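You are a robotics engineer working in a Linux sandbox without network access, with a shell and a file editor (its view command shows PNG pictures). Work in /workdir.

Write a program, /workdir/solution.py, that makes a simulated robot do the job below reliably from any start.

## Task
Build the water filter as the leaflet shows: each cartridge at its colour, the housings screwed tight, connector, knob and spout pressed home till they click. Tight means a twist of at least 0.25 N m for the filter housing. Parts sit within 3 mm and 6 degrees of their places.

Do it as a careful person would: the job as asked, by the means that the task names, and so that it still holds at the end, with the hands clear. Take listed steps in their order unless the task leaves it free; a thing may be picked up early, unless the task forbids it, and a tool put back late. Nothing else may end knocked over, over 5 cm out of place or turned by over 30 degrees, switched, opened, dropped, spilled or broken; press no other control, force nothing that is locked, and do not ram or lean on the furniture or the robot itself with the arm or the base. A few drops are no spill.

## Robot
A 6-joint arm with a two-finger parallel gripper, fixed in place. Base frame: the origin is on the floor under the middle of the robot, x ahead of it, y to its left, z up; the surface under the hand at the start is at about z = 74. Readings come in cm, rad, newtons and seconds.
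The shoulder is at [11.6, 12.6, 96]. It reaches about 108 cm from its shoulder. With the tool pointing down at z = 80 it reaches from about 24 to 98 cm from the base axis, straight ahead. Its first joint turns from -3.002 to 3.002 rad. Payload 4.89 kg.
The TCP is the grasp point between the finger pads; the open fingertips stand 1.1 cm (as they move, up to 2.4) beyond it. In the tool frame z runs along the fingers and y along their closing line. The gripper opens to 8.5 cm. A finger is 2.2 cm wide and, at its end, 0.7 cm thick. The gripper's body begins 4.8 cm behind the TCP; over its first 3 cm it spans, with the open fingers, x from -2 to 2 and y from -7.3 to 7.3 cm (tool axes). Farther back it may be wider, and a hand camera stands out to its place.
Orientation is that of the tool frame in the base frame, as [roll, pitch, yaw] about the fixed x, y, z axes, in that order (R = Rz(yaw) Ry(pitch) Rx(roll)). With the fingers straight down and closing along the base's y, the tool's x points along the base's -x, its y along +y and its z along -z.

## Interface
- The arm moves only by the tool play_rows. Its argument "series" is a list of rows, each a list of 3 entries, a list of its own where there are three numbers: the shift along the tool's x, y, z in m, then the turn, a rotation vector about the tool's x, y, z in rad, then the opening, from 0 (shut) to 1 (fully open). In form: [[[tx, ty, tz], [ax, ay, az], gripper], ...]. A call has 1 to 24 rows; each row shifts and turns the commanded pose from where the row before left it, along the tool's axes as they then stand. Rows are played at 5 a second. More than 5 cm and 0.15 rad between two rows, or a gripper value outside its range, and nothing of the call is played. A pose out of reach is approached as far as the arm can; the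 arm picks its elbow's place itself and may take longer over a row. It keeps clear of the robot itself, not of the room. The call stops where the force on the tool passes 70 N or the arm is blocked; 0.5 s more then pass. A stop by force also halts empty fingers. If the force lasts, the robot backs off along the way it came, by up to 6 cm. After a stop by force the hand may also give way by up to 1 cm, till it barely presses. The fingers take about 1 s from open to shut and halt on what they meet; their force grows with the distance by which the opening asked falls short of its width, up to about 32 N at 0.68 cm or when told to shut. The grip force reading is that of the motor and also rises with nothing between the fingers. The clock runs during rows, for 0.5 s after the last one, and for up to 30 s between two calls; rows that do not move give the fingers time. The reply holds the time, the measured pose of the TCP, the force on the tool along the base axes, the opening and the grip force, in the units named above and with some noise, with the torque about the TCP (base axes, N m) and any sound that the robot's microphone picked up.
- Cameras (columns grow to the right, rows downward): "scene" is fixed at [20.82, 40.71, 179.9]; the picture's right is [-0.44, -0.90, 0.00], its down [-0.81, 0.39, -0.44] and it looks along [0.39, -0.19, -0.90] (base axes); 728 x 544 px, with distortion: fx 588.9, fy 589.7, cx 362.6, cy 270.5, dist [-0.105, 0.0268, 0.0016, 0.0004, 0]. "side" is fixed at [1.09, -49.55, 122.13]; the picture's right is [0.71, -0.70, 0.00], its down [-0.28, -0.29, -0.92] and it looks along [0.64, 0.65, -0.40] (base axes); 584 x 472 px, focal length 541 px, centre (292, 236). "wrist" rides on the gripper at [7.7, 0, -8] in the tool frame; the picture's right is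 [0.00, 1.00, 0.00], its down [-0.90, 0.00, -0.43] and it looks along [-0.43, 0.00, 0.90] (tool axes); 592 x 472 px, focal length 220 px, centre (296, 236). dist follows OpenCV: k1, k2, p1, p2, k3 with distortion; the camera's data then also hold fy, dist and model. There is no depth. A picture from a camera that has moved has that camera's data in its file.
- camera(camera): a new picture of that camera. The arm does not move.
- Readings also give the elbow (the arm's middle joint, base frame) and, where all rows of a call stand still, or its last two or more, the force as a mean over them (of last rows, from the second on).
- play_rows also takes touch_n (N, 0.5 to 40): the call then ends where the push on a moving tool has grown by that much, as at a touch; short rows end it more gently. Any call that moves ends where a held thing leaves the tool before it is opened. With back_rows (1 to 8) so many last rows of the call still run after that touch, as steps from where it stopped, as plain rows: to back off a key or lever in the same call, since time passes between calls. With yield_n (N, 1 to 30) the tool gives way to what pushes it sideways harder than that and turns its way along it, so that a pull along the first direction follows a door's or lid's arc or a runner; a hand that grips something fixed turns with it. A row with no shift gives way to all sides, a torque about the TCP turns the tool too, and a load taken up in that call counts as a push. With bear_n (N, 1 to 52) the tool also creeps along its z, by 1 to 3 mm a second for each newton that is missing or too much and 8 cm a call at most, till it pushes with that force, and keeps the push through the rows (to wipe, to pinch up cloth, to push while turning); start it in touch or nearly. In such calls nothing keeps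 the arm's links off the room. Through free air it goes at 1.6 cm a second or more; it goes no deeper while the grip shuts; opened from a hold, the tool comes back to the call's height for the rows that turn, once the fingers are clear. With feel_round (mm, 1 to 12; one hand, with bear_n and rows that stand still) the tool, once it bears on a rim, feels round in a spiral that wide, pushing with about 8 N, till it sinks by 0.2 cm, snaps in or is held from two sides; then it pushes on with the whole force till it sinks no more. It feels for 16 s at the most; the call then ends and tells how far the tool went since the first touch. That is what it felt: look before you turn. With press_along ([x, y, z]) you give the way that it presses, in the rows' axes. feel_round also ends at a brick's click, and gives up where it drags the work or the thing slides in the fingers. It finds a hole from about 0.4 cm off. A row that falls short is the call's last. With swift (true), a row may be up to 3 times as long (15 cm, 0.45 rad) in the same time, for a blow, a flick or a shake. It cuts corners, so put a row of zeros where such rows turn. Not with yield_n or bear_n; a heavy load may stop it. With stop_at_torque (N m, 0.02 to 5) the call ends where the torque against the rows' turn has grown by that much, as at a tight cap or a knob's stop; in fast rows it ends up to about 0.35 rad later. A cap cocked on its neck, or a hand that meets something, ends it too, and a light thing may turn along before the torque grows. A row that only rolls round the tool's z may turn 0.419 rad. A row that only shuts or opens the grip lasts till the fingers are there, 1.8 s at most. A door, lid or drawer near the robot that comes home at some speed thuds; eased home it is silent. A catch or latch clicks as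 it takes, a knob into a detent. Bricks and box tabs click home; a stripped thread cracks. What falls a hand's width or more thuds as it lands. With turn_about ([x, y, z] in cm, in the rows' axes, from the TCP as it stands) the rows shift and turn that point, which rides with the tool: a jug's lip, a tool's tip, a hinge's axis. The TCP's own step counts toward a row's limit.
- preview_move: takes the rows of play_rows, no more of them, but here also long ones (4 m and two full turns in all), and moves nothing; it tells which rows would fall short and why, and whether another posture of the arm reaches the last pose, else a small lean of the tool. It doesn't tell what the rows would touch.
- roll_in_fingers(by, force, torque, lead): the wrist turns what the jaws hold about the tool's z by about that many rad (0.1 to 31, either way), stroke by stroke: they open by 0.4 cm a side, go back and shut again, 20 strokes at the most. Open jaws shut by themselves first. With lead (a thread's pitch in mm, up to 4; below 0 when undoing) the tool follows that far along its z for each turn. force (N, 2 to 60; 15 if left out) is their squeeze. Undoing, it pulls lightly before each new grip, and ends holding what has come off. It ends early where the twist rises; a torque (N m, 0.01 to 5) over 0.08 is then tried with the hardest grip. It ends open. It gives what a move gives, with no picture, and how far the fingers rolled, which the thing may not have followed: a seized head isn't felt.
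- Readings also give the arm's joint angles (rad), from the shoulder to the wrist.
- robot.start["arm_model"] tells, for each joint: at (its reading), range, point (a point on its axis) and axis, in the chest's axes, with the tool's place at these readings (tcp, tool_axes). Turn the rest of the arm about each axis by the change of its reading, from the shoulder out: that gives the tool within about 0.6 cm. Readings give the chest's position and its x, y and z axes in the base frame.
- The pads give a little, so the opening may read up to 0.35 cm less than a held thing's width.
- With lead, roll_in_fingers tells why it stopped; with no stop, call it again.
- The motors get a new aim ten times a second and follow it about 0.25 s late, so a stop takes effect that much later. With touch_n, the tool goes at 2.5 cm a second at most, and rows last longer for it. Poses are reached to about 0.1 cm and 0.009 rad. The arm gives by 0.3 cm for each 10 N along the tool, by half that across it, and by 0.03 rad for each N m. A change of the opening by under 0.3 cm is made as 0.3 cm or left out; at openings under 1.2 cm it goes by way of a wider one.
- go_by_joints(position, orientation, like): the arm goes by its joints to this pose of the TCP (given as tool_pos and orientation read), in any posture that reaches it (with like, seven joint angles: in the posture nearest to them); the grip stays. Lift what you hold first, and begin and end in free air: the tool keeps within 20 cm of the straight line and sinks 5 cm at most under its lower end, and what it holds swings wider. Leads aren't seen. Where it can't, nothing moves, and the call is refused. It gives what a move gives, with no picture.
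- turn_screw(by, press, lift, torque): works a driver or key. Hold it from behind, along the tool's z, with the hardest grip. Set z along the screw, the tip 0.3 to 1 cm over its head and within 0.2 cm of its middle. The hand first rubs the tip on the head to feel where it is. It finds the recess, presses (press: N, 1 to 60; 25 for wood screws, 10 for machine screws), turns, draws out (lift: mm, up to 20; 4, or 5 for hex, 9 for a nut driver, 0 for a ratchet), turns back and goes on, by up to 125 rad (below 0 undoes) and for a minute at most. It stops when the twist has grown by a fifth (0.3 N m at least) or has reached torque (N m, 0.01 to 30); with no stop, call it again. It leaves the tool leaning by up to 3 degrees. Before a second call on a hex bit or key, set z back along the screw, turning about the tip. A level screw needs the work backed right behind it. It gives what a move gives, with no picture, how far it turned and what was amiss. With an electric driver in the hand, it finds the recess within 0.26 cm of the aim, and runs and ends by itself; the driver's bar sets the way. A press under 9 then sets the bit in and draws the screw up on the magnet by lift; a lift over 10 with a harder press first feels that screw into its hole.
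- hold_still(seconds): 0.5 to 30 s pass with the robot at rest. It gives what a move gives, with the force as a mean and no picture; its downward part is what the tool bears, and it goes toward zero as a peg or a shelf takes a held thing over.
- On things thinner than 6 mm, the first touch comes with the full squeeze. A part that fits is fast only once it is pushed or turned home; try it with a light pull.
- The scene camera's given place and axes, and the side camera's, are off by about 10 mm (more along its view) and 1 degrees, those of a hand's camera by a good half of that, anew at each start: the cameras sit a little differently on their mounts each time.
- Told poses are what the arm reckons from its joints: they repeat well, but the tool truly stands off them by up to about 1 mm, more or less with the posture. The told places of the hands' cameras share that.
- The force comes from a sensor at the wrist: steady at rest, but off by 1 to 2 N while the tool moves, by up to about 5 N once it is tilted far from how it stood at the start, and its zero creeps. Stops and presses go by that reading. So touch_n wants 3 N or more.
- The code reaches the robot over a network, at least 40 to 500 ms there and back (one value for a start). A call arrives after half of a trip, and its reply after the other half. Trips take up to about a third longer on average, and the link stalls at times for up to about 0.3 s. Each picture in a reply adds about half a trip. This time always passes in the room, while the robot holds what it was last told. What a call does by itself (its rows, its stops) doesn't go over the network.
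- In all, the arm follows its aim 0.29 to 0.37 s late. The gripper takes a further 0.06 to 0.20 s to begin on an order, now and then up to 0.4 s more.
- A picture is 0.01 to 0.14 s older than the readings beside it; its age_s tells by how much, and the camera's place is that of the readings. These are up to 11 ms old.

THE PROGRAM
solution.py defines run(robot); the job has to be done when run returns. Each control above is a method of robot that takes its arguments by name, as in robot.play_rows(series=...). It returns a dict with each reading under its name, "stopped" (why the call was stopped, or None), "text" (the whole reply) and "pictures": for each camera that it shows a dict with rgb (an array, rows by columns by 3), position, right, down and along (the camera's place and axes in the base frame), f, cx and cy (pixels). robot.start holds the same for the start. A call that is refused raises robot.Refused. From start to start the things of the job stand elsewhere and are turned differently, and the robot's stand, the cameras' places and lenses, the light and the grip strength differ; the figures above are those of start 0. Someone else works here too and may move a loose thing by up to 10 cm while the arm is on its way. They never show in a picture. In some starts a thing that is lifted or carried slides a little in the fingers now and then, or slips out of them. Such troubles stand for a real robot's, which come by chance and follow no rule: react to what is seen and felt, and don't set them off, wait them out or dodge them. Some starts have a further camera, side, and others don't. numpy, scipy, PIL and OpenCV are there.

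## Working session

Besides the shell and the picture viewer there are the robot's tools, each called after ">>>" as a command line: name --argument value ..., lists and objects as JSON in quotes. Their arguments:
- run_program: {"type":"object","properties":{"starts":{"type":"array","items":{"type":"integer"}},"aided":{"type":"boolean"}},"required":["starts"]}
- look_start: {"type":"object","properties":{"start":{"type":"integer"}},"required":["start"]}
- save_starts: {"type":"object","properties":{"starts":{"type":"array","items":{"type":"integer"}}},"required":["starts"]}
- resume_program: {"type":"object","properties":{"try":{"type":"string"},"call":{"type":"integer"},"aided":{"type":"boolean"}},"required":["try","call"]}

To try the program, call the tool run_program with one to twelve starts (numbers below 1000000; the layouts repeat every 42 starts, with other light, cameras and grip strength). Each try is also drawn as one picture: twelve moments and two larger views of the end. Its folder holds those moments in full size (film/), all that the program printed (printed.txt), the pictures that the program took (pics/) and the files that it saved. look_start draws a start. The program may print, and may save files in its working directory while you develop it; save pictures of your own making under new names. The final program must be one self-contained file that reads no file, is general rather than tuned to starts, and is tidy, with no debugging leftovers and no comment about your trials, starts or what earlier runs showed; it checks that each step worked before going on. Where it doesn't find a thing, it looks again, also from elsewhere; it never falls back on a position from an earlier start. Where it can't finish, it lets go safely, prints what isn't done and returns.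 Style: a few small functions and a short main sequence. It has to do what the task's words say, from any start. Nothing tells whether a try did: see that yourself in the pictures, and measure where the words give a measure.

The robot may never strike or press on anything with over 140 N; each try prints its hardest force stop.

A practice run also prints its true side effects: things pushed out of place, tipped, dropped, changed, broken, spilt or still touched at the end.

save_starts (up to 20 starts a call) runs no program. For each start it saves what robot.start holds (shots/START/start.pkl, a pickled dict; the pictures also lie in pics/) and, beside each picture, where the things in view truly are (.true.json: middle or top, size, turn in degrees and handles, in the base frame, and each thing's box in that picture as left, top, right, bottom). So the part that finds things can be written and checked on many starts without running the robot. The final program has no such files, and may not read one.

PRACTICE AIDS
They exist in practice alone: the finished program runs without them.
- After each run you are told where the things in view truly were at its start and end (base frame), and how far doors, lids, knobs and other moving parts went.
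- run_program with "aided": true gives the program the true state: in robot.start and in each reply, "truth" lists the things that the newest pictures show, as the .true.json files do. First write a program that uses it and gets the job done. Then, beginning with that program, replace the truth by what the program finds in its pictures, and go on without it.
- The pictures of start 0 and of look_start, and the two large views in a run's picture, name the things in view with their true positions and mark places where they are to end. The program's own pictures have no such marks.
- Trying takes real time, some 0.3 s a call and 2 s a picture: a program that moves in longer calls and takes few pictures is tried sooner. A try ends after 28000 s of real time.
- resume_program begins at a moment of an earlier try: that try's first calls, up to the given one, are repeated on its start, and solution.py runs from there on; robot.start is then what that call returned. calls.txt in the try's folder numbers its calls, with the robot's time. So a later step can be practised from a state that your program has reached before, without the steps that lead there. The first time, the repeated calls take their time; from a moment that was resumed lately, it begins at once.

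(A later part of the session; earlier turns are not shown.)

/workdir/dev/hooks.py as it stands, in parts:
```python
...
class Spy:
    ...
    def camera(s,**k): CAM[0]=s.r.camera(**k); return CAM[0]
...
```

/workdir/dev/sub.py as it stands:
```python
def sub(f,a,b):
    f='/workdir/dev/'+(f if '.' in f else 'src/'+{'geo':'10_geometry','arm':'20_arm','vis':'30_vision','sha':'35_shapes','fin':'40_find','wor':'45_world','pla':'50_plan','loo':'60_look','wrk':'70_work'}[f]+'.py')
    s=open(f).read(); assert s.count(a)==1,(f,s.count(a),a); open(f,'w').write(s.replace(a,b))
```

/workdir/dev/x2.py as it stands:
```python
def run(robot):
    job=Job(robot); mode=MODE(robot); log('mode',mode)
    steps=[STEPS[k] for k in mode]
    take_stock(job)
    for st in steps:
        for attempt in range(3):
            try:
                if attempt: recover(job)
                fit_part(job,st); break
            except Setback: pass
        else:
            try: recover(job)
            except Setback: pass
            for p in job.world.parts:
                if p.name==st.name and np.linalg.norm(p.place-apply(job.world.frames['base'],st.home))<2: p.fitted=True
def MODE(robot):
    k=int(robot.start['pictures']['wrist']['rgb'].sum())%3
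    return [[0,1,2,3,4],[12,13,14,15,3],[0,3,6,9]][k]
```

View /workdir/pics/a.png

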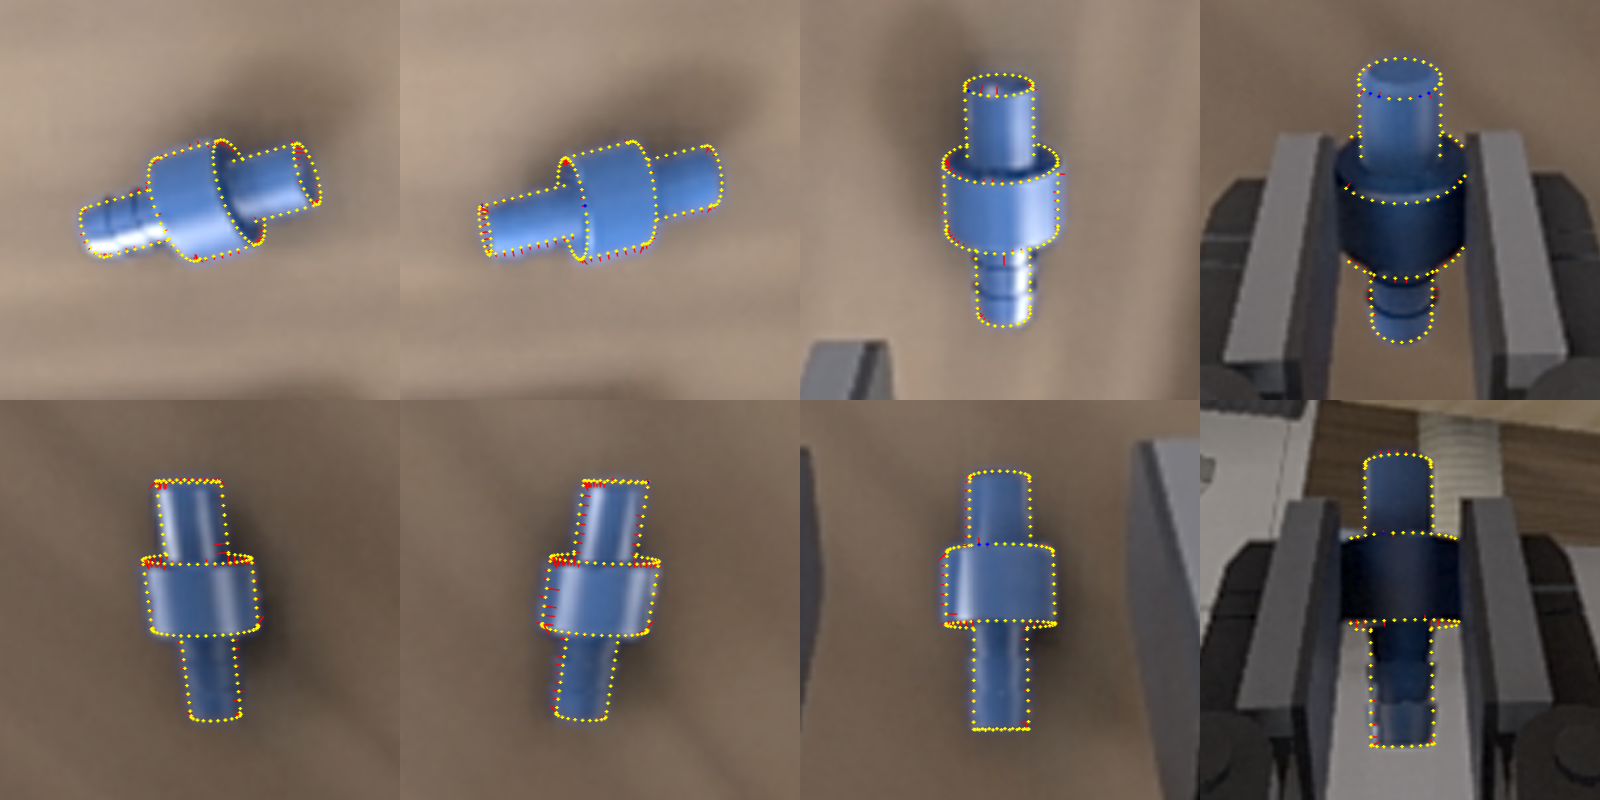

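```bash
cd /workdir
sed -n 30,75p runs/015_start31/err.txt; python3 - <<'E'
import re,glob,numpy as np
R=[]
for f in glob.glob('/workdir/runs/015_*/err.txt'):
    for l in open(f):
        a=[np.array(x.split(),float) for x in re.findall(r'\[(.*?)\]',l)]
        if 'False' in l and 'bear' not in l: R.append(np.r_[a[0],a[1],a[2]])
R=np.array(R); d=np.linalg.norm(R[:,:3],axis=1)
for lo,hi in ((0,.01),(.01,.15),(.15,1.5),(1.5,7),(7,99)):
    m=(d>=lo)&(d<hi); print(lo,hi,m.sum(),R[m,3:].std(0).round(3),np.abs(R[m,3:]).max(0))
E
```

```text
103.6 drop_seal 2 False [0.00 0.03 -0.05] [0.05 0.04 -0.04] [-0.  3. -6.]
105.0 drop_seal 2 False [-0.03 -0.03 0.02] [-0.00 -0.08 -0.03] [7. 2. 3.]
106.9 drop_seal 4 touch_n False [0.00 0.05 -0.53] [0.01 0.00 0.06] [-3. -1.  3.]
108.6 drop_seal 5 touch_n True [0.01 -0.08 -0.39] [-0.03 0.05 0.30] [-4. -2. -4.]
110.2 let_go 1 False [0.00 0.00 0.00] [0.01 -0.04 0.02] [-1. -0. -0.]
112.2 let_go 5 False [0.00 0.00 6.00] [0.01 0.03 -0.03] [1. 0. 0.]
116.5 inspect 13 False [-9.02 31.86 1.28] [-0.05 0.03 0.02] [ 4.  1. -1.]
119.8 inspect 8 False [9.87 -9.97 -0.01] [0.02 -0.02 0.07] [ 4.  1. -1.]
123.5 pick 7 False [-7.53 -0.48 -3.94] [-0.06 -0.03 0.04] [-4. -4.  5.]
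125.6 pick 2 False [0.02 0.01 -0.98] [-0.03 0.05 0.03] [-6.  1.  5.]
127.0 pick 2 False [0.02 -0.03 -0.02] [0.08 0.00 0.01] [ 3. -4. -3.]
128.4 pick 2 False [-0.05 -0.00 -0.00] [-0.06 -0.05 0.01] [ 3. -4. -3.]
131.8 pick 12 touch_n False [0.04 0.03 -5.22] [0.01 -0.03 0.01] [-3. 10.  5.]
133.4 pick 1 False [0.00 0.00 0.00] [0.00 -0.01 0.01] [-1.  4.  2.]
134.8 pick 2 False [0.00 0.00 2.50] [-0.01 -0.01 0.06] [-0.  2.  1.]
138.5 line_up 13 False [5.01 -30.37 5.57] [-0.11 -0.04 -0.04] [-0.  0. -3.]
140.7 line_up 2 False [0.15 0.25 -3.32] [-0.10 -0.01 -0.11] [ 0. -5. -7.]
142.8 line_up 2 False [0.02 0.03 -0.76] [-0.00 0.03 -0.02] [5. 2. 3.]
144.2 drop_seal 2 False [0.04 0.39 -0.13] [-0.01 -0.02 0.02] [ 2. -5.  4.]
146.0 drop_seal 4 touch_n False [0.01 0.01 -0.56] [0.03 0.02 -0.01] [-4. -0. -5.]
148.1 drop_seal 5 touch_n True [-0.02 -0.09 -0.34] [0.06 0.07 0.13] [ 4.  2. -5.]
149.5 let_go 1 False [0.00 0.00 0.00] [0.00 -0.03 0.02] [0. 0. 0.]
151.5 let_go 5 False [0.00 0.00 6.00] [-0.06 -0.00 0.03] [0. 0. 0.]
156.4 inspect 16 False [-7.98 47.15 0.99] [-0.02 0.07 -0.00] [-3.  0.  4.]
159.8 inspect 8 False [10.53 -9.28 0.00] [0.03 -0.08 -0.05] [-5. -1.  4.]
163.6 pick 8 False [-7.64 -1.10 -3.84] [-0.06 0.02 -0.00] [ 7. -2. -3.]
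165.7 pick 2 False [0.02 -0.02 -0.97] [-0.02 0.03 -0.01] [ 3.  2. -3.]
169.1 pick 12 touch_n False [0.01 -0.02 -5.22] [0.02 0.07 0.03] [ 3.  2. -3.]
170.7 pick 1 False [0.00 0.00 0.00] [0.02 0.03 0.03] [ 2.  0. -1.]
172.1 pick 2 False [0.00 0.00 2.50] [-0.02 0.01 -0.01] [-5.  0. -0.]
176.3 line_up 16 False [4.05 -45.91 5.66] [0.08 -0.01 0.04] [ 0. -2.  3.]
178.4 line_up 2 False [0.05 0.17 -3.80] [0.06 -0.06 0.02] [-2. -1.  4.]
180.6 line_up 2 False [-0.03 0.08 -0.82] [0.02 0.07 -0.02] [-2.  0. -5.]
182.0 line_up 2 False [-0.01 -0.04 0.01] [0.02 0.07 -0.01] [-2.  0.  4.]
183.4 line_up 2 False [-0.01 -0.04 0.01] [-0.04 -0.04 -0.00] [-2.  0.  4.]
184.8 drop_seal 2 False [0.05 0.39 -0.13] [-0.05 -0.00 0.03] [ 2. -3. -2.]
186.2 drop_seal 2 False [0.03 0.00 -0.02] [0.05 -0.05 0.03] [ 2. -3. -2.]
187.7 drop_seal 2 False [-0.03 0.03 -0.02] [0.02 0.08 0.06] [ 2. -3. -2.]
189.5 drop_seal 4 touch_n False [-0.01 -0.05 -0.58] [0.02 0.02 0.01] [-2.  9. -2.]
191.3 drop_seal 5 touch_n True [-0.01 -0.09 -0.35] [-0.01 0.09 0.24] [-2.  9. -2.]
192.9 let_go 1 False [0.00 0.00 0.00] [-0.02 -0.05 0.02] [  4. -12.  -0.]
194.9 let_go 5 False [0.00 0.00 6.00] [0.03 0.00 -0.03] [-1.  1.  0.]
199.4 inspect 14 False [13.67 48.12 3.26] [-0.23 0.05 -0.01] [-1.  1.  4.]
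202.1 inspect 5 False [8.14 -11.52 0.00] [-0.05 -0.01 0.03] [1. 1. 2.]
205.8 pick 5 False [-8.30 3.28 -1.86] [-0.08 0.02 0.01] [ 0. -2. -2.]
207.9 pick 2 False [0.04 -0.01 -1.31] [0.04 -0.04 -0.03] [-1. -4. -3.]
0 0.01 79 [0.019 0.03  0.03  2.391 2.7   2.438] [ 0.11  0.12  0.14  9.   12.    9.  ]
0.01 0.15 83 [0.041 0.046 0.049 2.881 3.846 3.249] [ 0.09  0.15  0.22  9.   12.    9.  ]
0.15 1.5 94 [0.037 0.037 0.037 2.921 3.215 3.217] [0.09 0.1  0.1  7.   9.   9.  ]
1.5 7 138 [0.036 0.032 0.059 2.341 2.813 3.598] [ 0.16  0.09  0.42  7.   10.   23.  ]
7 99 210 [0.056 0.038 0.047 2.586 2.68  3.153] [0.23 0.2  0.2  8.   8.   9.  ]
```

```bash
cd /workdir; ls; ls dev dev/src; wc -l dev/src/*; cat dev/mk.sh; cat dev/sub.py; cat last.sh
```

```text
dev
last.sh
pics
runs
sheet.py
shots
solution.py
start0
tab.py
tab2.py
util.py
vs.py
dev:
ba.py
basefit.py
boards.pkl
cal0.npy
cal23.npy
cal31.npy
e1.py
e2.py
e3.py
e4.py
edge.py
exp_common.py
hooks.py
lib0.py
m1.py
m10.py
m11.py
m12.py
m13.py
m14.py
m15.py
m16.py
m17.py
m18.py
m19.py
m2.py
m20.py
m21.py
m22.py
m23.py
m3.py
m4.py
m5.py
m6.py
m7.py
m8.py
m9.py
mk.sh
mock.py
off.py
old
par.sh
src
sub.py
worlds
x1.py
x2.py

dev/src:
10_geometry.py
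20_arm.py
30_vision.py
35_shapes.py
40_find.py
45_world.py
50_plan.py
60_look.py
70_work.py
   86 dev/src/10_geometry.py
  142 dev/src/20_arm.py
  150 dev/src/30_vision.py
  207 dev/src/35_shapes.py
   59 dev/src/40_find.py
  197 dev/src/45_world.py
  149 dev/src/50_plan.py
  208 dev/src/60_look.py
  229 dev/src/70_work.py
 1427 total
#!/bin/bash
# mk.sh [experiment]: dev build with logging hooks
cd /workdir; cat dev/src/*.py $@ dev/hooks.py > solution.py; python3 -c "import ast;ast.parse(open('solution.py').read())"; python3 -m pyflakes solution.py 2>/dev/null | head
def sub(f,a,b):
    f='/workdir/dev/'+(f if '.' in f else 'src/'+{'geo':'10_geometry','arm':'20_arm','vis':'30_vision','sha':'35_shapes','fin':'40_find','wor':'45_world','pla':'50_plan','loo':'60_look','wrk':'70_work'}[f]+'.py')
    s=open(f).read(); assert s.count(a)==1,(f,s.count(a),a); open(f,'w').write(s.replace(a,b))
#!/bin/bash
cd /workdir; N=$(ls runs | tail -1 | cut -d_ -f1); for D in runs/${N}_*; do echo "== $D"; cat $D/log.txt; done
```

```bash
cd /workdir; cat dev/src/10_geometry.py dev/src/20_arm.py dev/src/30_vision.py
```

```text
"""Builds the water filter: seals, cartridges, caps, housings, knob, connector, collar, spout.

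Lengths are in cm, angles in rad and forces in N. A pose is a 4 x 4 matrix in the robot's base frame.
"""
from collections import namedtuple
from functools import lru_cache
from itertools import product

import cv2
import numpy as np
from scipy import ndimage
from scipy.spatial.transform import Rotation

X, Y, Z = np.eye(3)
TABLE = 74.0
BOARD = 1.0


class Setback(Exception):
    """A step went wrong in a way that another attempt may mend."""


# ---------------------------------------------------------------- geometry

def unit(v):
    return v / (np.linalg.norm(v, axis=-1, keepdims=True) + 1e-12)


def turn(vector):
    return Rotation.from_rotvec(vector).as_matrix()


def turn_vector(rotation):
    return Rotation.from_matrix(rotation).as_rotvec()


def heading(angle):
    return np.array([np.cos(angle), np.sin(angle), 0.0])


def bearing(v):
    return np.arctan2(v[1], v[0])


def angle_between(a, b):
    return np.arccos(np.clip(unit(a) @ unit(b), -1, 1))


def pose(place=(0, 0, 0), rotation=np.eye(3)):
    matrix = np.eye(4)
    matrix[:3, :3], matrix[:3, 3] = rotation, place
    return matrix


def inverse(frame):
    return pose(-frame[:3, 3] @ frame[:3, :3], frame[:3, :3].T)


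def apply(frame, points):
    return np.asarray(points) @ frame[:3, :3].T + frame[:3, 3]


def shifted(frame, shift):
    return pose(frame[:3, 3] + shift, frame[:3, :3])


def swing(a, b):
    """The smallest rotation that takes direction a to direction b."""
    normal = np.cross(a, b)
    if np.linalg.norm(normal) < 1e-6:
        normal = np.cross(a, [0.6, 0.8, 0.01])
    return turn(unit(normal) * angle_between(a, b))


def along(place, axis):
    return pose(place, swing(Z, axis))


def between(a, b, share):
    rotation = a[:3, :3] @ turn(share * turn_vector(a[:3, :3].T @ b[:3, :3]))
    return pose(a[:3, 3] + share * (b[:3, 3] - a[:3, 3]), rotation)


def hand_down(yaw, lean=0.0):
    """Tool axes with the fingers down, the camera facing the bearing yaw and the fingers leaning that way."""
    return turn(yaw * Z) @ turn(-lean * Y) @ np.diag([-1.0, 1.0, -1.0])
# ---------------------------------------------------------------- the arm

FULL_OPENING = 8.5
SHOULDER = np.array([6.0, 0.0, 96.0])
REACH = 80.8
ROLL_LIMIT = 2.95
HAND_BALLS = np.array([[8.3, 0, -9.7, 2.6], [5.3, 0, -12, 1.6], [-5, 0, -11.3, 2.5]] + [[0, 0, z, 4.1] for z in (-12.5, -15, -18, -21)])


def tip_depth(opening):
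    """How far the fingertips stand beyond the TCP."""
    return np.sqrt(5.75 ** 2 - (opening / 2 - 0.57) ** 2) - 3.3


def wrist_joints(place, pointing):
    """The middles of the three wrist joints, from the forearm out, for a TCP and the way that the fingers point."""
    last = place - 24.2 * pointing
    span = last - SHOULDER
    side = heading(bearing(span) - np.arcsin(13.4 / max(np.hypot(*span[:2]), 14)) + np.pi / 2)
    middle = last - 10 * unit(np.cross(pointing, side))
    return np.array([middle - 13.4 * side, middle, last])


def roll_of(goal):
    """The last joint's angle at a tool pose."""
    _, middle, last = wrist_joints(goal[:3, 3], goal[:3, 2])
    return np.arctan2((last - middle) @ goal[:3, 1], (middle - last) @ goal[:3, 0])


def rolled(place, pointing, roll):
    """The tool pose with the last joint at a given angle."""
    _, middle, last = wrist_joints(place, pointing)
    x = turn(roll * pointing) @ unit(middle - last)
    return pose(place, np.array([x, np.cross(pointing, x), pointing]).T)


def overreach(goal):
    return np.linalg.norm(wrist_joints(goal[:3, 3], goal[:3, 2])[0] - SHOULDER) - REACH


def arm_balls(tool):
    """Balls (x, y, z, radius) that cover the hand's body and camera, the wrist and the forearm, in that order."""
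    first, middle, last = wrist_joints(tool[:3, 3], tool[:3, 2])
    span = np.linalg.norm(first - SHOULDER)
    way, part = (first - SHOULDER) / span, (42.5 ** 2 - 39.2 ** 2 + span ** 2) / (2 * span)
    elbow = SHOULDER + part * way + np.sqrt(max(42.5 ** 2 - part ** 2, 0)) * unit(Z - way[2] * way)
    links = [last, 1.3 * last - 0.3 * middle, middle, 1.2 * middle - 0.2 * first, (middle + first) / 2, *np.linspace(first, elbow, 8)]
    return np.vstack([np.c_[apply(tool, HAND_BALLS[:, :3]), HAND_BALLS[:, 3]], np.c_[links, np.full(len(links), 5.5)]])


def reachable(goal, spare=0.0):
    """Whether the arm gets there, with some room to spare between its own links."""
    if not 16 + 4 * spare - REACH < overreach(goal) < 0 or abs(roll_of(goal)) > ROLL_LIMIT - 0.05 * spare:
        return False
    balls = arm_balls(goal)
    hand, forearm = balls[:len(HAND_BALLS)], balls[-8:]
    apart = np.linalg.norm(hand[:, None, :3] - forearm[:, :3], axis=2) - hand[:, 3:] - forearm[:, 3]
    return apart.min() > 0.3 + 0.5 * spare and (np.hypot(*(balls[:-7] - [*SHOULDER, 0])[:, :2].T) - balls[:-7, 3]).min() > 11 + spare


def drawn_in(goal, spare=0.0):
    """The pose, drawn level toward the robot as far as the arm's reach asks."""
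    while overreach(goal) > -spare and np.hypot(*goal[:2, 3]) > 40:
        goal = shifted(goal, -0.4 * heading(bearing(goal[:3, 3] - SHOULDER)))
    return goal


def line(start, goal, step=4.7, swivel=0.135):
    """Poses along a straight move, on which the last joint turns evenly and so never passes its ends."""
    rolls = roll_of(start), roll_of(goal)
    tilt = turn_vector(swing(start[:3, 2], goal[:3, 2]))
    count = int(np.linalg.norm(goal[:3, 3] - start[:3, 3]) / step) + 1
    while True:
        poses = [start] + [rolled(start[:3, 3] + share * (goal[:3, 3] - start[:3, 3]), turn(share * tilt) @ start[:3, 2],
                                  rolls[0] + share * (rolls[1] - rolls[0])) for share in np.arange(1, count + 1) / count]
        widest = max(np.linalg.norm(turn_vector(a[:3, :3].T @ b[:3, :3])) for a, b in zip(poses, poses[1:]))
        if widest <= swivel:
            return poses[1:]
        count = max(count + 1, int(count * widest / swivel))


class Arm:
    """Plays poses as rows, and keeps the commanded pose and the latest readings."""

    def __init__(self, robot):
        self.robot = robot
        self.asked, self.clicks = FULL_OPENING, 0
        self.read(robot.start)
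        self.aim = self.pose

    def read(self, reply):
        self.reply = reply
        self.pose = pose(reply["tool_pos"], Rotation.from_euler("xyz", reply["orientation"]).as_matrix())
        self.opening = reply["opening"]
        self.clicks += "snap" in reply["text"] or "click" in reply["text"]

    def play(self, poses, **options):
        """Plays one row for each pose. Returns why it stopped, or None."""
        for first in range(0, len(poses), 24):
            rows = []
            for goal in poses[first:first + 24]:
                change = inverse(self.aim) @ goal
                rows.append([(change[:3, 3] / 100).tolist(), turn_vector(change[:3, :3]).tolist(), float(self.asked / FULL_OPENING)])
                self.aim = goal
            self.read(self.robot.play_rows(series=rows, **options))
            astray = self.reply["stopped"] or "bear_n" in options or np.linalg.norm(self.pose[:3, 3] - self.aim[:3, 3]) > 1.0
            self.aim = self.pose if astray else between(self.aim, self.pose, 0.6)
            if self.reply["stopped"]:
                return self.reply["stopped"]
        return None

    def move(self, *goals):
        """Goes through free air, with a short rest at each corner."""
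        poses = [self.aim]
        for goal in goals:
            if not np.allclose(goal, poses[-1], atol=1e-3):
                poses += line(poses[-1], goal) + [goal]
        stop = self.play(poses[1:] or poses)
        if stop or np.linalg.norm(self.pose[:3, 3] - goals[-1][:3, 3]) > 0.8:
            raise Setback(f"a move fell short: {stop}")

    def settle(self, goal):
        """Goes to a pose, and corrects what is left of the arm's own error."""
        for _ in range(3):
            self.move(goal)
            if np.linalg.norm((self.pose - goal)[:2, 3]) < 0.04:
                break

    def feel(self, goal, force, step=0.5):
        """Goes slowly toward a pose. Returns whether something met the hand on the way."""
        return bool(self.play(line(self.aim, goal, step) + [goal], touch_n=force))

    def roll(self, angle, pace, **options):
        """Turns the tool about its own axis."""
        count = int(abs(angle) / pace) + 1
        return self.play([self.aim @ pose(rotation=turn(angle * k / count * Z)) for k in range(1, count + 1)], **options)

    def grip(self, opening):
        self.asked = min(opening, FULL_OPENING)
        self.play([self.aim])




# ---------------------------------------------------------------- pictures and outline fitting

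PALM_EDGE = np.array([2.0, 0.0, -4.8])


def gripper_links(opening):
    """The gripper's links on the +y side as (y0, z0, y1, z1, radius, half width in x), in the tool frame."""
    y, tip = opening / 2, tip_depth(opening)
    swung = np.arcsin((y - 0.57) / 5.75)
    knuckle = (3.06 + 3.18 * np.cos(0.57 - swung), -8.35 + 3.18 * np.sin(0.57 - swung))
    return [(y + 0.37, tip - 0.37, y + 0.37, tip - 3.75, 0.37, 1.1),
            (y + 0.7, tip - 2.6, y + 2.55, tip - 5.1, 0.55, 1.4),
            (y + 2.55, tip - 5.1, *knuckle, 0.6, 1.4),
            (*knuckle, 3.06, -8.35, 0.6, 1.4),
            (y + 0.75, tip - 4.45, 1.32, -7.75, 0.6, 1.95)]


def link_corners(opening):
    for y0, z0, y1, z1, radius, width in gripper_links(opening):
        way = unit(np.array([0, y1 - y0, z1 - z0])) * radius
        across = np.cross(X, way)
        ends = [np.array([0, y0, z0]) - way, np.array([0, y1, z1]) + way]
        corners = np.array([end + a * across + b * width * X for end in ends for a in (1, -1) for b in (1, -1)])
        yield corners
        yield corners * [1, -1, 1]


def camera_pose(picture):
    axes = np.array([picture["right"], picture["down"], picture["along"]]).T
    return pose(picture["position"], Rotation.from_matrix(axes).as_matrix())


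class View:
    """A picture with its camera. For the hand's camera, the tool pose, the mount and the opening are given."""

    def __init__(self, picture, tool=None, mount=None, opening=0.0):
        self.focal = np.array([picture["f"], picture.get("fy", picture["f"])])
        self.centre = np.array([picture["cx"], picture["cy"]]) - 0.5
        self.rgb = np.ascontiguousarray(picture["rgb"])
        if "dist" in picture:
            matrix = np.array([[self.focal[0], 0, self.centre[0]], [0, self.focal[1], self.centre[1]], [0, 0, 1]])
            self.rgb = cv2.undistort(self.rgb, matrix, np.array(picture["dist"], float))
        self.image = cv2.GaussianBlur(np.sqrt(self.rgb.astype(np.float32) / 255), (0, 0), 0.6)
        self.tool, self.opening = tool, opening
        self.place(camera_pose(picture) if tool is None else tool @ mount)

    def place(self, camera):
        self.pose, self.eye = camera, camera[:3, 3]
        self.free = np.ones(self.rgb.shape[:2], np.uint8)
        if self.tool is not None:
            for corners in link_corners(self.opening):
                hull = cv2.convexHull(self.project(apply(self.tool, corners)).clip(-3000, 3000).astype(np.int32))
                cv2.fillConvexPoly(self.free, hull, 0)
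            self.free = cv2.erode(self.free, np.ones((7, 7), np.uint8))

    def project(self, points):
        local = (points - self.eye) @ self.pose[:3, :3]
        return local[..., :2] / np.maximum(local[..., 2:], 0.3) * self.focal + self.centre

    def shows(self, points):
        """Which points lie in the picture and not behind the fingers."""
        pixels, size = self.project(points), np.array(self.rgb.shape[1::-1])
        inside = ((pixels > 3) & (pixels < size - 4)).all(-1)
        column, row = np.moveaxis(pixels.clip(0, size - 1).astype(int), -1, 0)
        clear = self.free[row, column] > 0
        if self.tool is not None:
            clear |= np.abs(apply(inverse(self.tool), points)[..., 1]) < self.opening / 2 - 0.1
            clear &= row < self.project(apply(self.tool, PALM_EDGE))[1]
        return inside & clear


def sample(image, pixels, method=cv2.INTER_LINEAR):
    """The image's values at an array of pixels of any shape."""
    flat = pixels.reshape(-1, 2).astype(np.float32)
    count = len(flat)
    flat = np.resize(flat, (count // 1024 + 1, 1024, 2)) if count else np.zeros((1, 1, 2), np.float32)
    values = cv2.remap(image, flat, None, method, borderMode=cv2.BORDER_REPLICATE)
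    return values.reshape(-1, *image.shape[2:])[:count].reshape(*pixels.shape[:-1], *image.shape[2:])


def circle(centre, radius, count):
    """Points of a level circle and their outward directions."""
    angles = (np.arange(count) + 0.5) * 2 * np.pi / count
    outward = np.c_[np.cos(angles), np.sin(angles), np.zeros(count)]
    return np.asarray(centre) + radius * outward, outward


def find_edges(view, points, tangents, outward, polarity, reach):
    """For each outline point: the normal in the picture, the offset along it to the best edge, and its strength."""
    pixels = view.project(points)
    way = unit(view.project(points + 0.01 * tangents) - pixels)
    normal = way[:, ::-1] * [1, -1]
    normal *= np.where(((view.project(points + 0.01 * outward) - pixels) * normal).sum(1) < 0, -1, 1)[:, None]
    steps = np.arange(-reach - 0.75, reach + 0.76, 0.25)
    lines = pixels[:, None] + steps[:, None] * normal[:, None]
    colours = sum(sample(view.image, lines + k * way[:, None], cv2.INTER_CUBIC) for k in (-1, 0, 1)) / 3
    slope, steps = colours[:, 4:] - colours[:, :-4], steps[2:-2]
    strength = np.linalg.norm(slope, axis=2) * (slope.sum(2) * polarity[:, None] >= 0)
    peaks = (strength[:, 1:-1] >= strength[:, :-2]) & (strength[:, 1:-1] > strength[:, 2:])
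    merit = peaks * np.sqrt(strength[:, 1:-1]) * np.exp(-0.7 * (steps[1:-1] / reach) ** 2)
    best, index = merit.argmax(1) + 1, np.arange(len(points))
    before, peak, after = (strength[index, best + k] for k in (-1, 0, 1))
    offset = steps[best] + np.clip(0.125 * (before - after) / (before - 2 * peak + after - 1e-9), -0.25, 0.25)
    return normal, offset, peak * (merit.max(1) > 0)


def edge_equations(shape, frame, view, reach, covers=()):
    """Offsets to the outline's edges in pixels, their weights, and their slopes for moves of thing and camera."""
    points, tangents, outward, polarity = shape.outline(apply(inverse(frame), view.eye))
    seen = view.shows(apply(frame, points))
    for cover, place in covers:
        seen &= ~cover.hides(apply(inverse(place) @ frame, points), apply(inverse(place), view.eye))
    points, rotation = apply(frame, points[seen]), frame[:3, :3]
    normal, offset, strength = find_edges(view, points, tangents[seen] @ rotation.T, outward[seen] @ rotation.T, polarity[seen], reach)
    local = apply(inverse(view.pose), points)
    slope = normal * view.focal / local[:, 2:]
    slope = np.c_[slope, -(slope * local[:, :2]).sum(1) / local[:, 2]]
    moved = slope @ view.pose[:3, :3].T
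    slopes = np.c_[moved, np.cross(points - frame[:3, 3], moved), -slope, -np.cross(local, slope)]
    return offset, np.clip((strength - 0.008) / 0.04, 0, 1), slopes


def fit(shape, frame, views, slack, reaches=(5, 4, 3, 2, 1.5, 1.5), mount=None, covers=()):
    """Moves a shape until its outline lies on the pictures' edges.

    slack tells how far it may shift and turn about the base axes, as six standard deviations or as a covariance.
    With a mount, the hand camera's place is fitted too. covers are round things, as (shape, pose), that may hide
    edges. Returns the pose, the share of the outline that lies on edges, and the mount.
    """
    stiffness = np.diag(np.r_[np.zeros(6), [1.0] * 3, [2500.0] * 3] * (1 if mount is not None else 1e12))
    stiffness[:6, :6] = np.linalg.inv(slack if np.ndim(slack) == 2 else np.diag(np.square(slack)))
    total, match = np.zeros(12), 0.0
    for reach in reaches:
        offset, weight, slopes = map(np.concatenate, zip(*(edge_equations(shape, frame, view, reach, covers) for view in views)))
        if len(offset) < 12:
            return frame, 0.0, mount
        change = np.zeros(12)
        for scale in np.array([1, 0.5, 0.3, 0.3]) * reach:
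            trust = 0.5 * weight / (1 + ((offset - slopes @ change) / scale) ** 2) ** 2
            change = np.linalg.solve(slopes.T @ (slopes * trust[:, None]) + stiffness, slopes.T @ (trust * offset) - stiffness @ total)
        total += change
        match = np.mean(weight * (np.abs(offset - slopes @ change) < 0.9))
        frame = pose(frame[:3, 3] + change[:3], turn(change[3:6]) @ frame[:3, :3])
        if mount is not None:
            mount = mount @ pose(change[6:9], turn(change[9:]))
            for view in views:
                view.place(view.tool @ mount)
    return frame, match, mount
```

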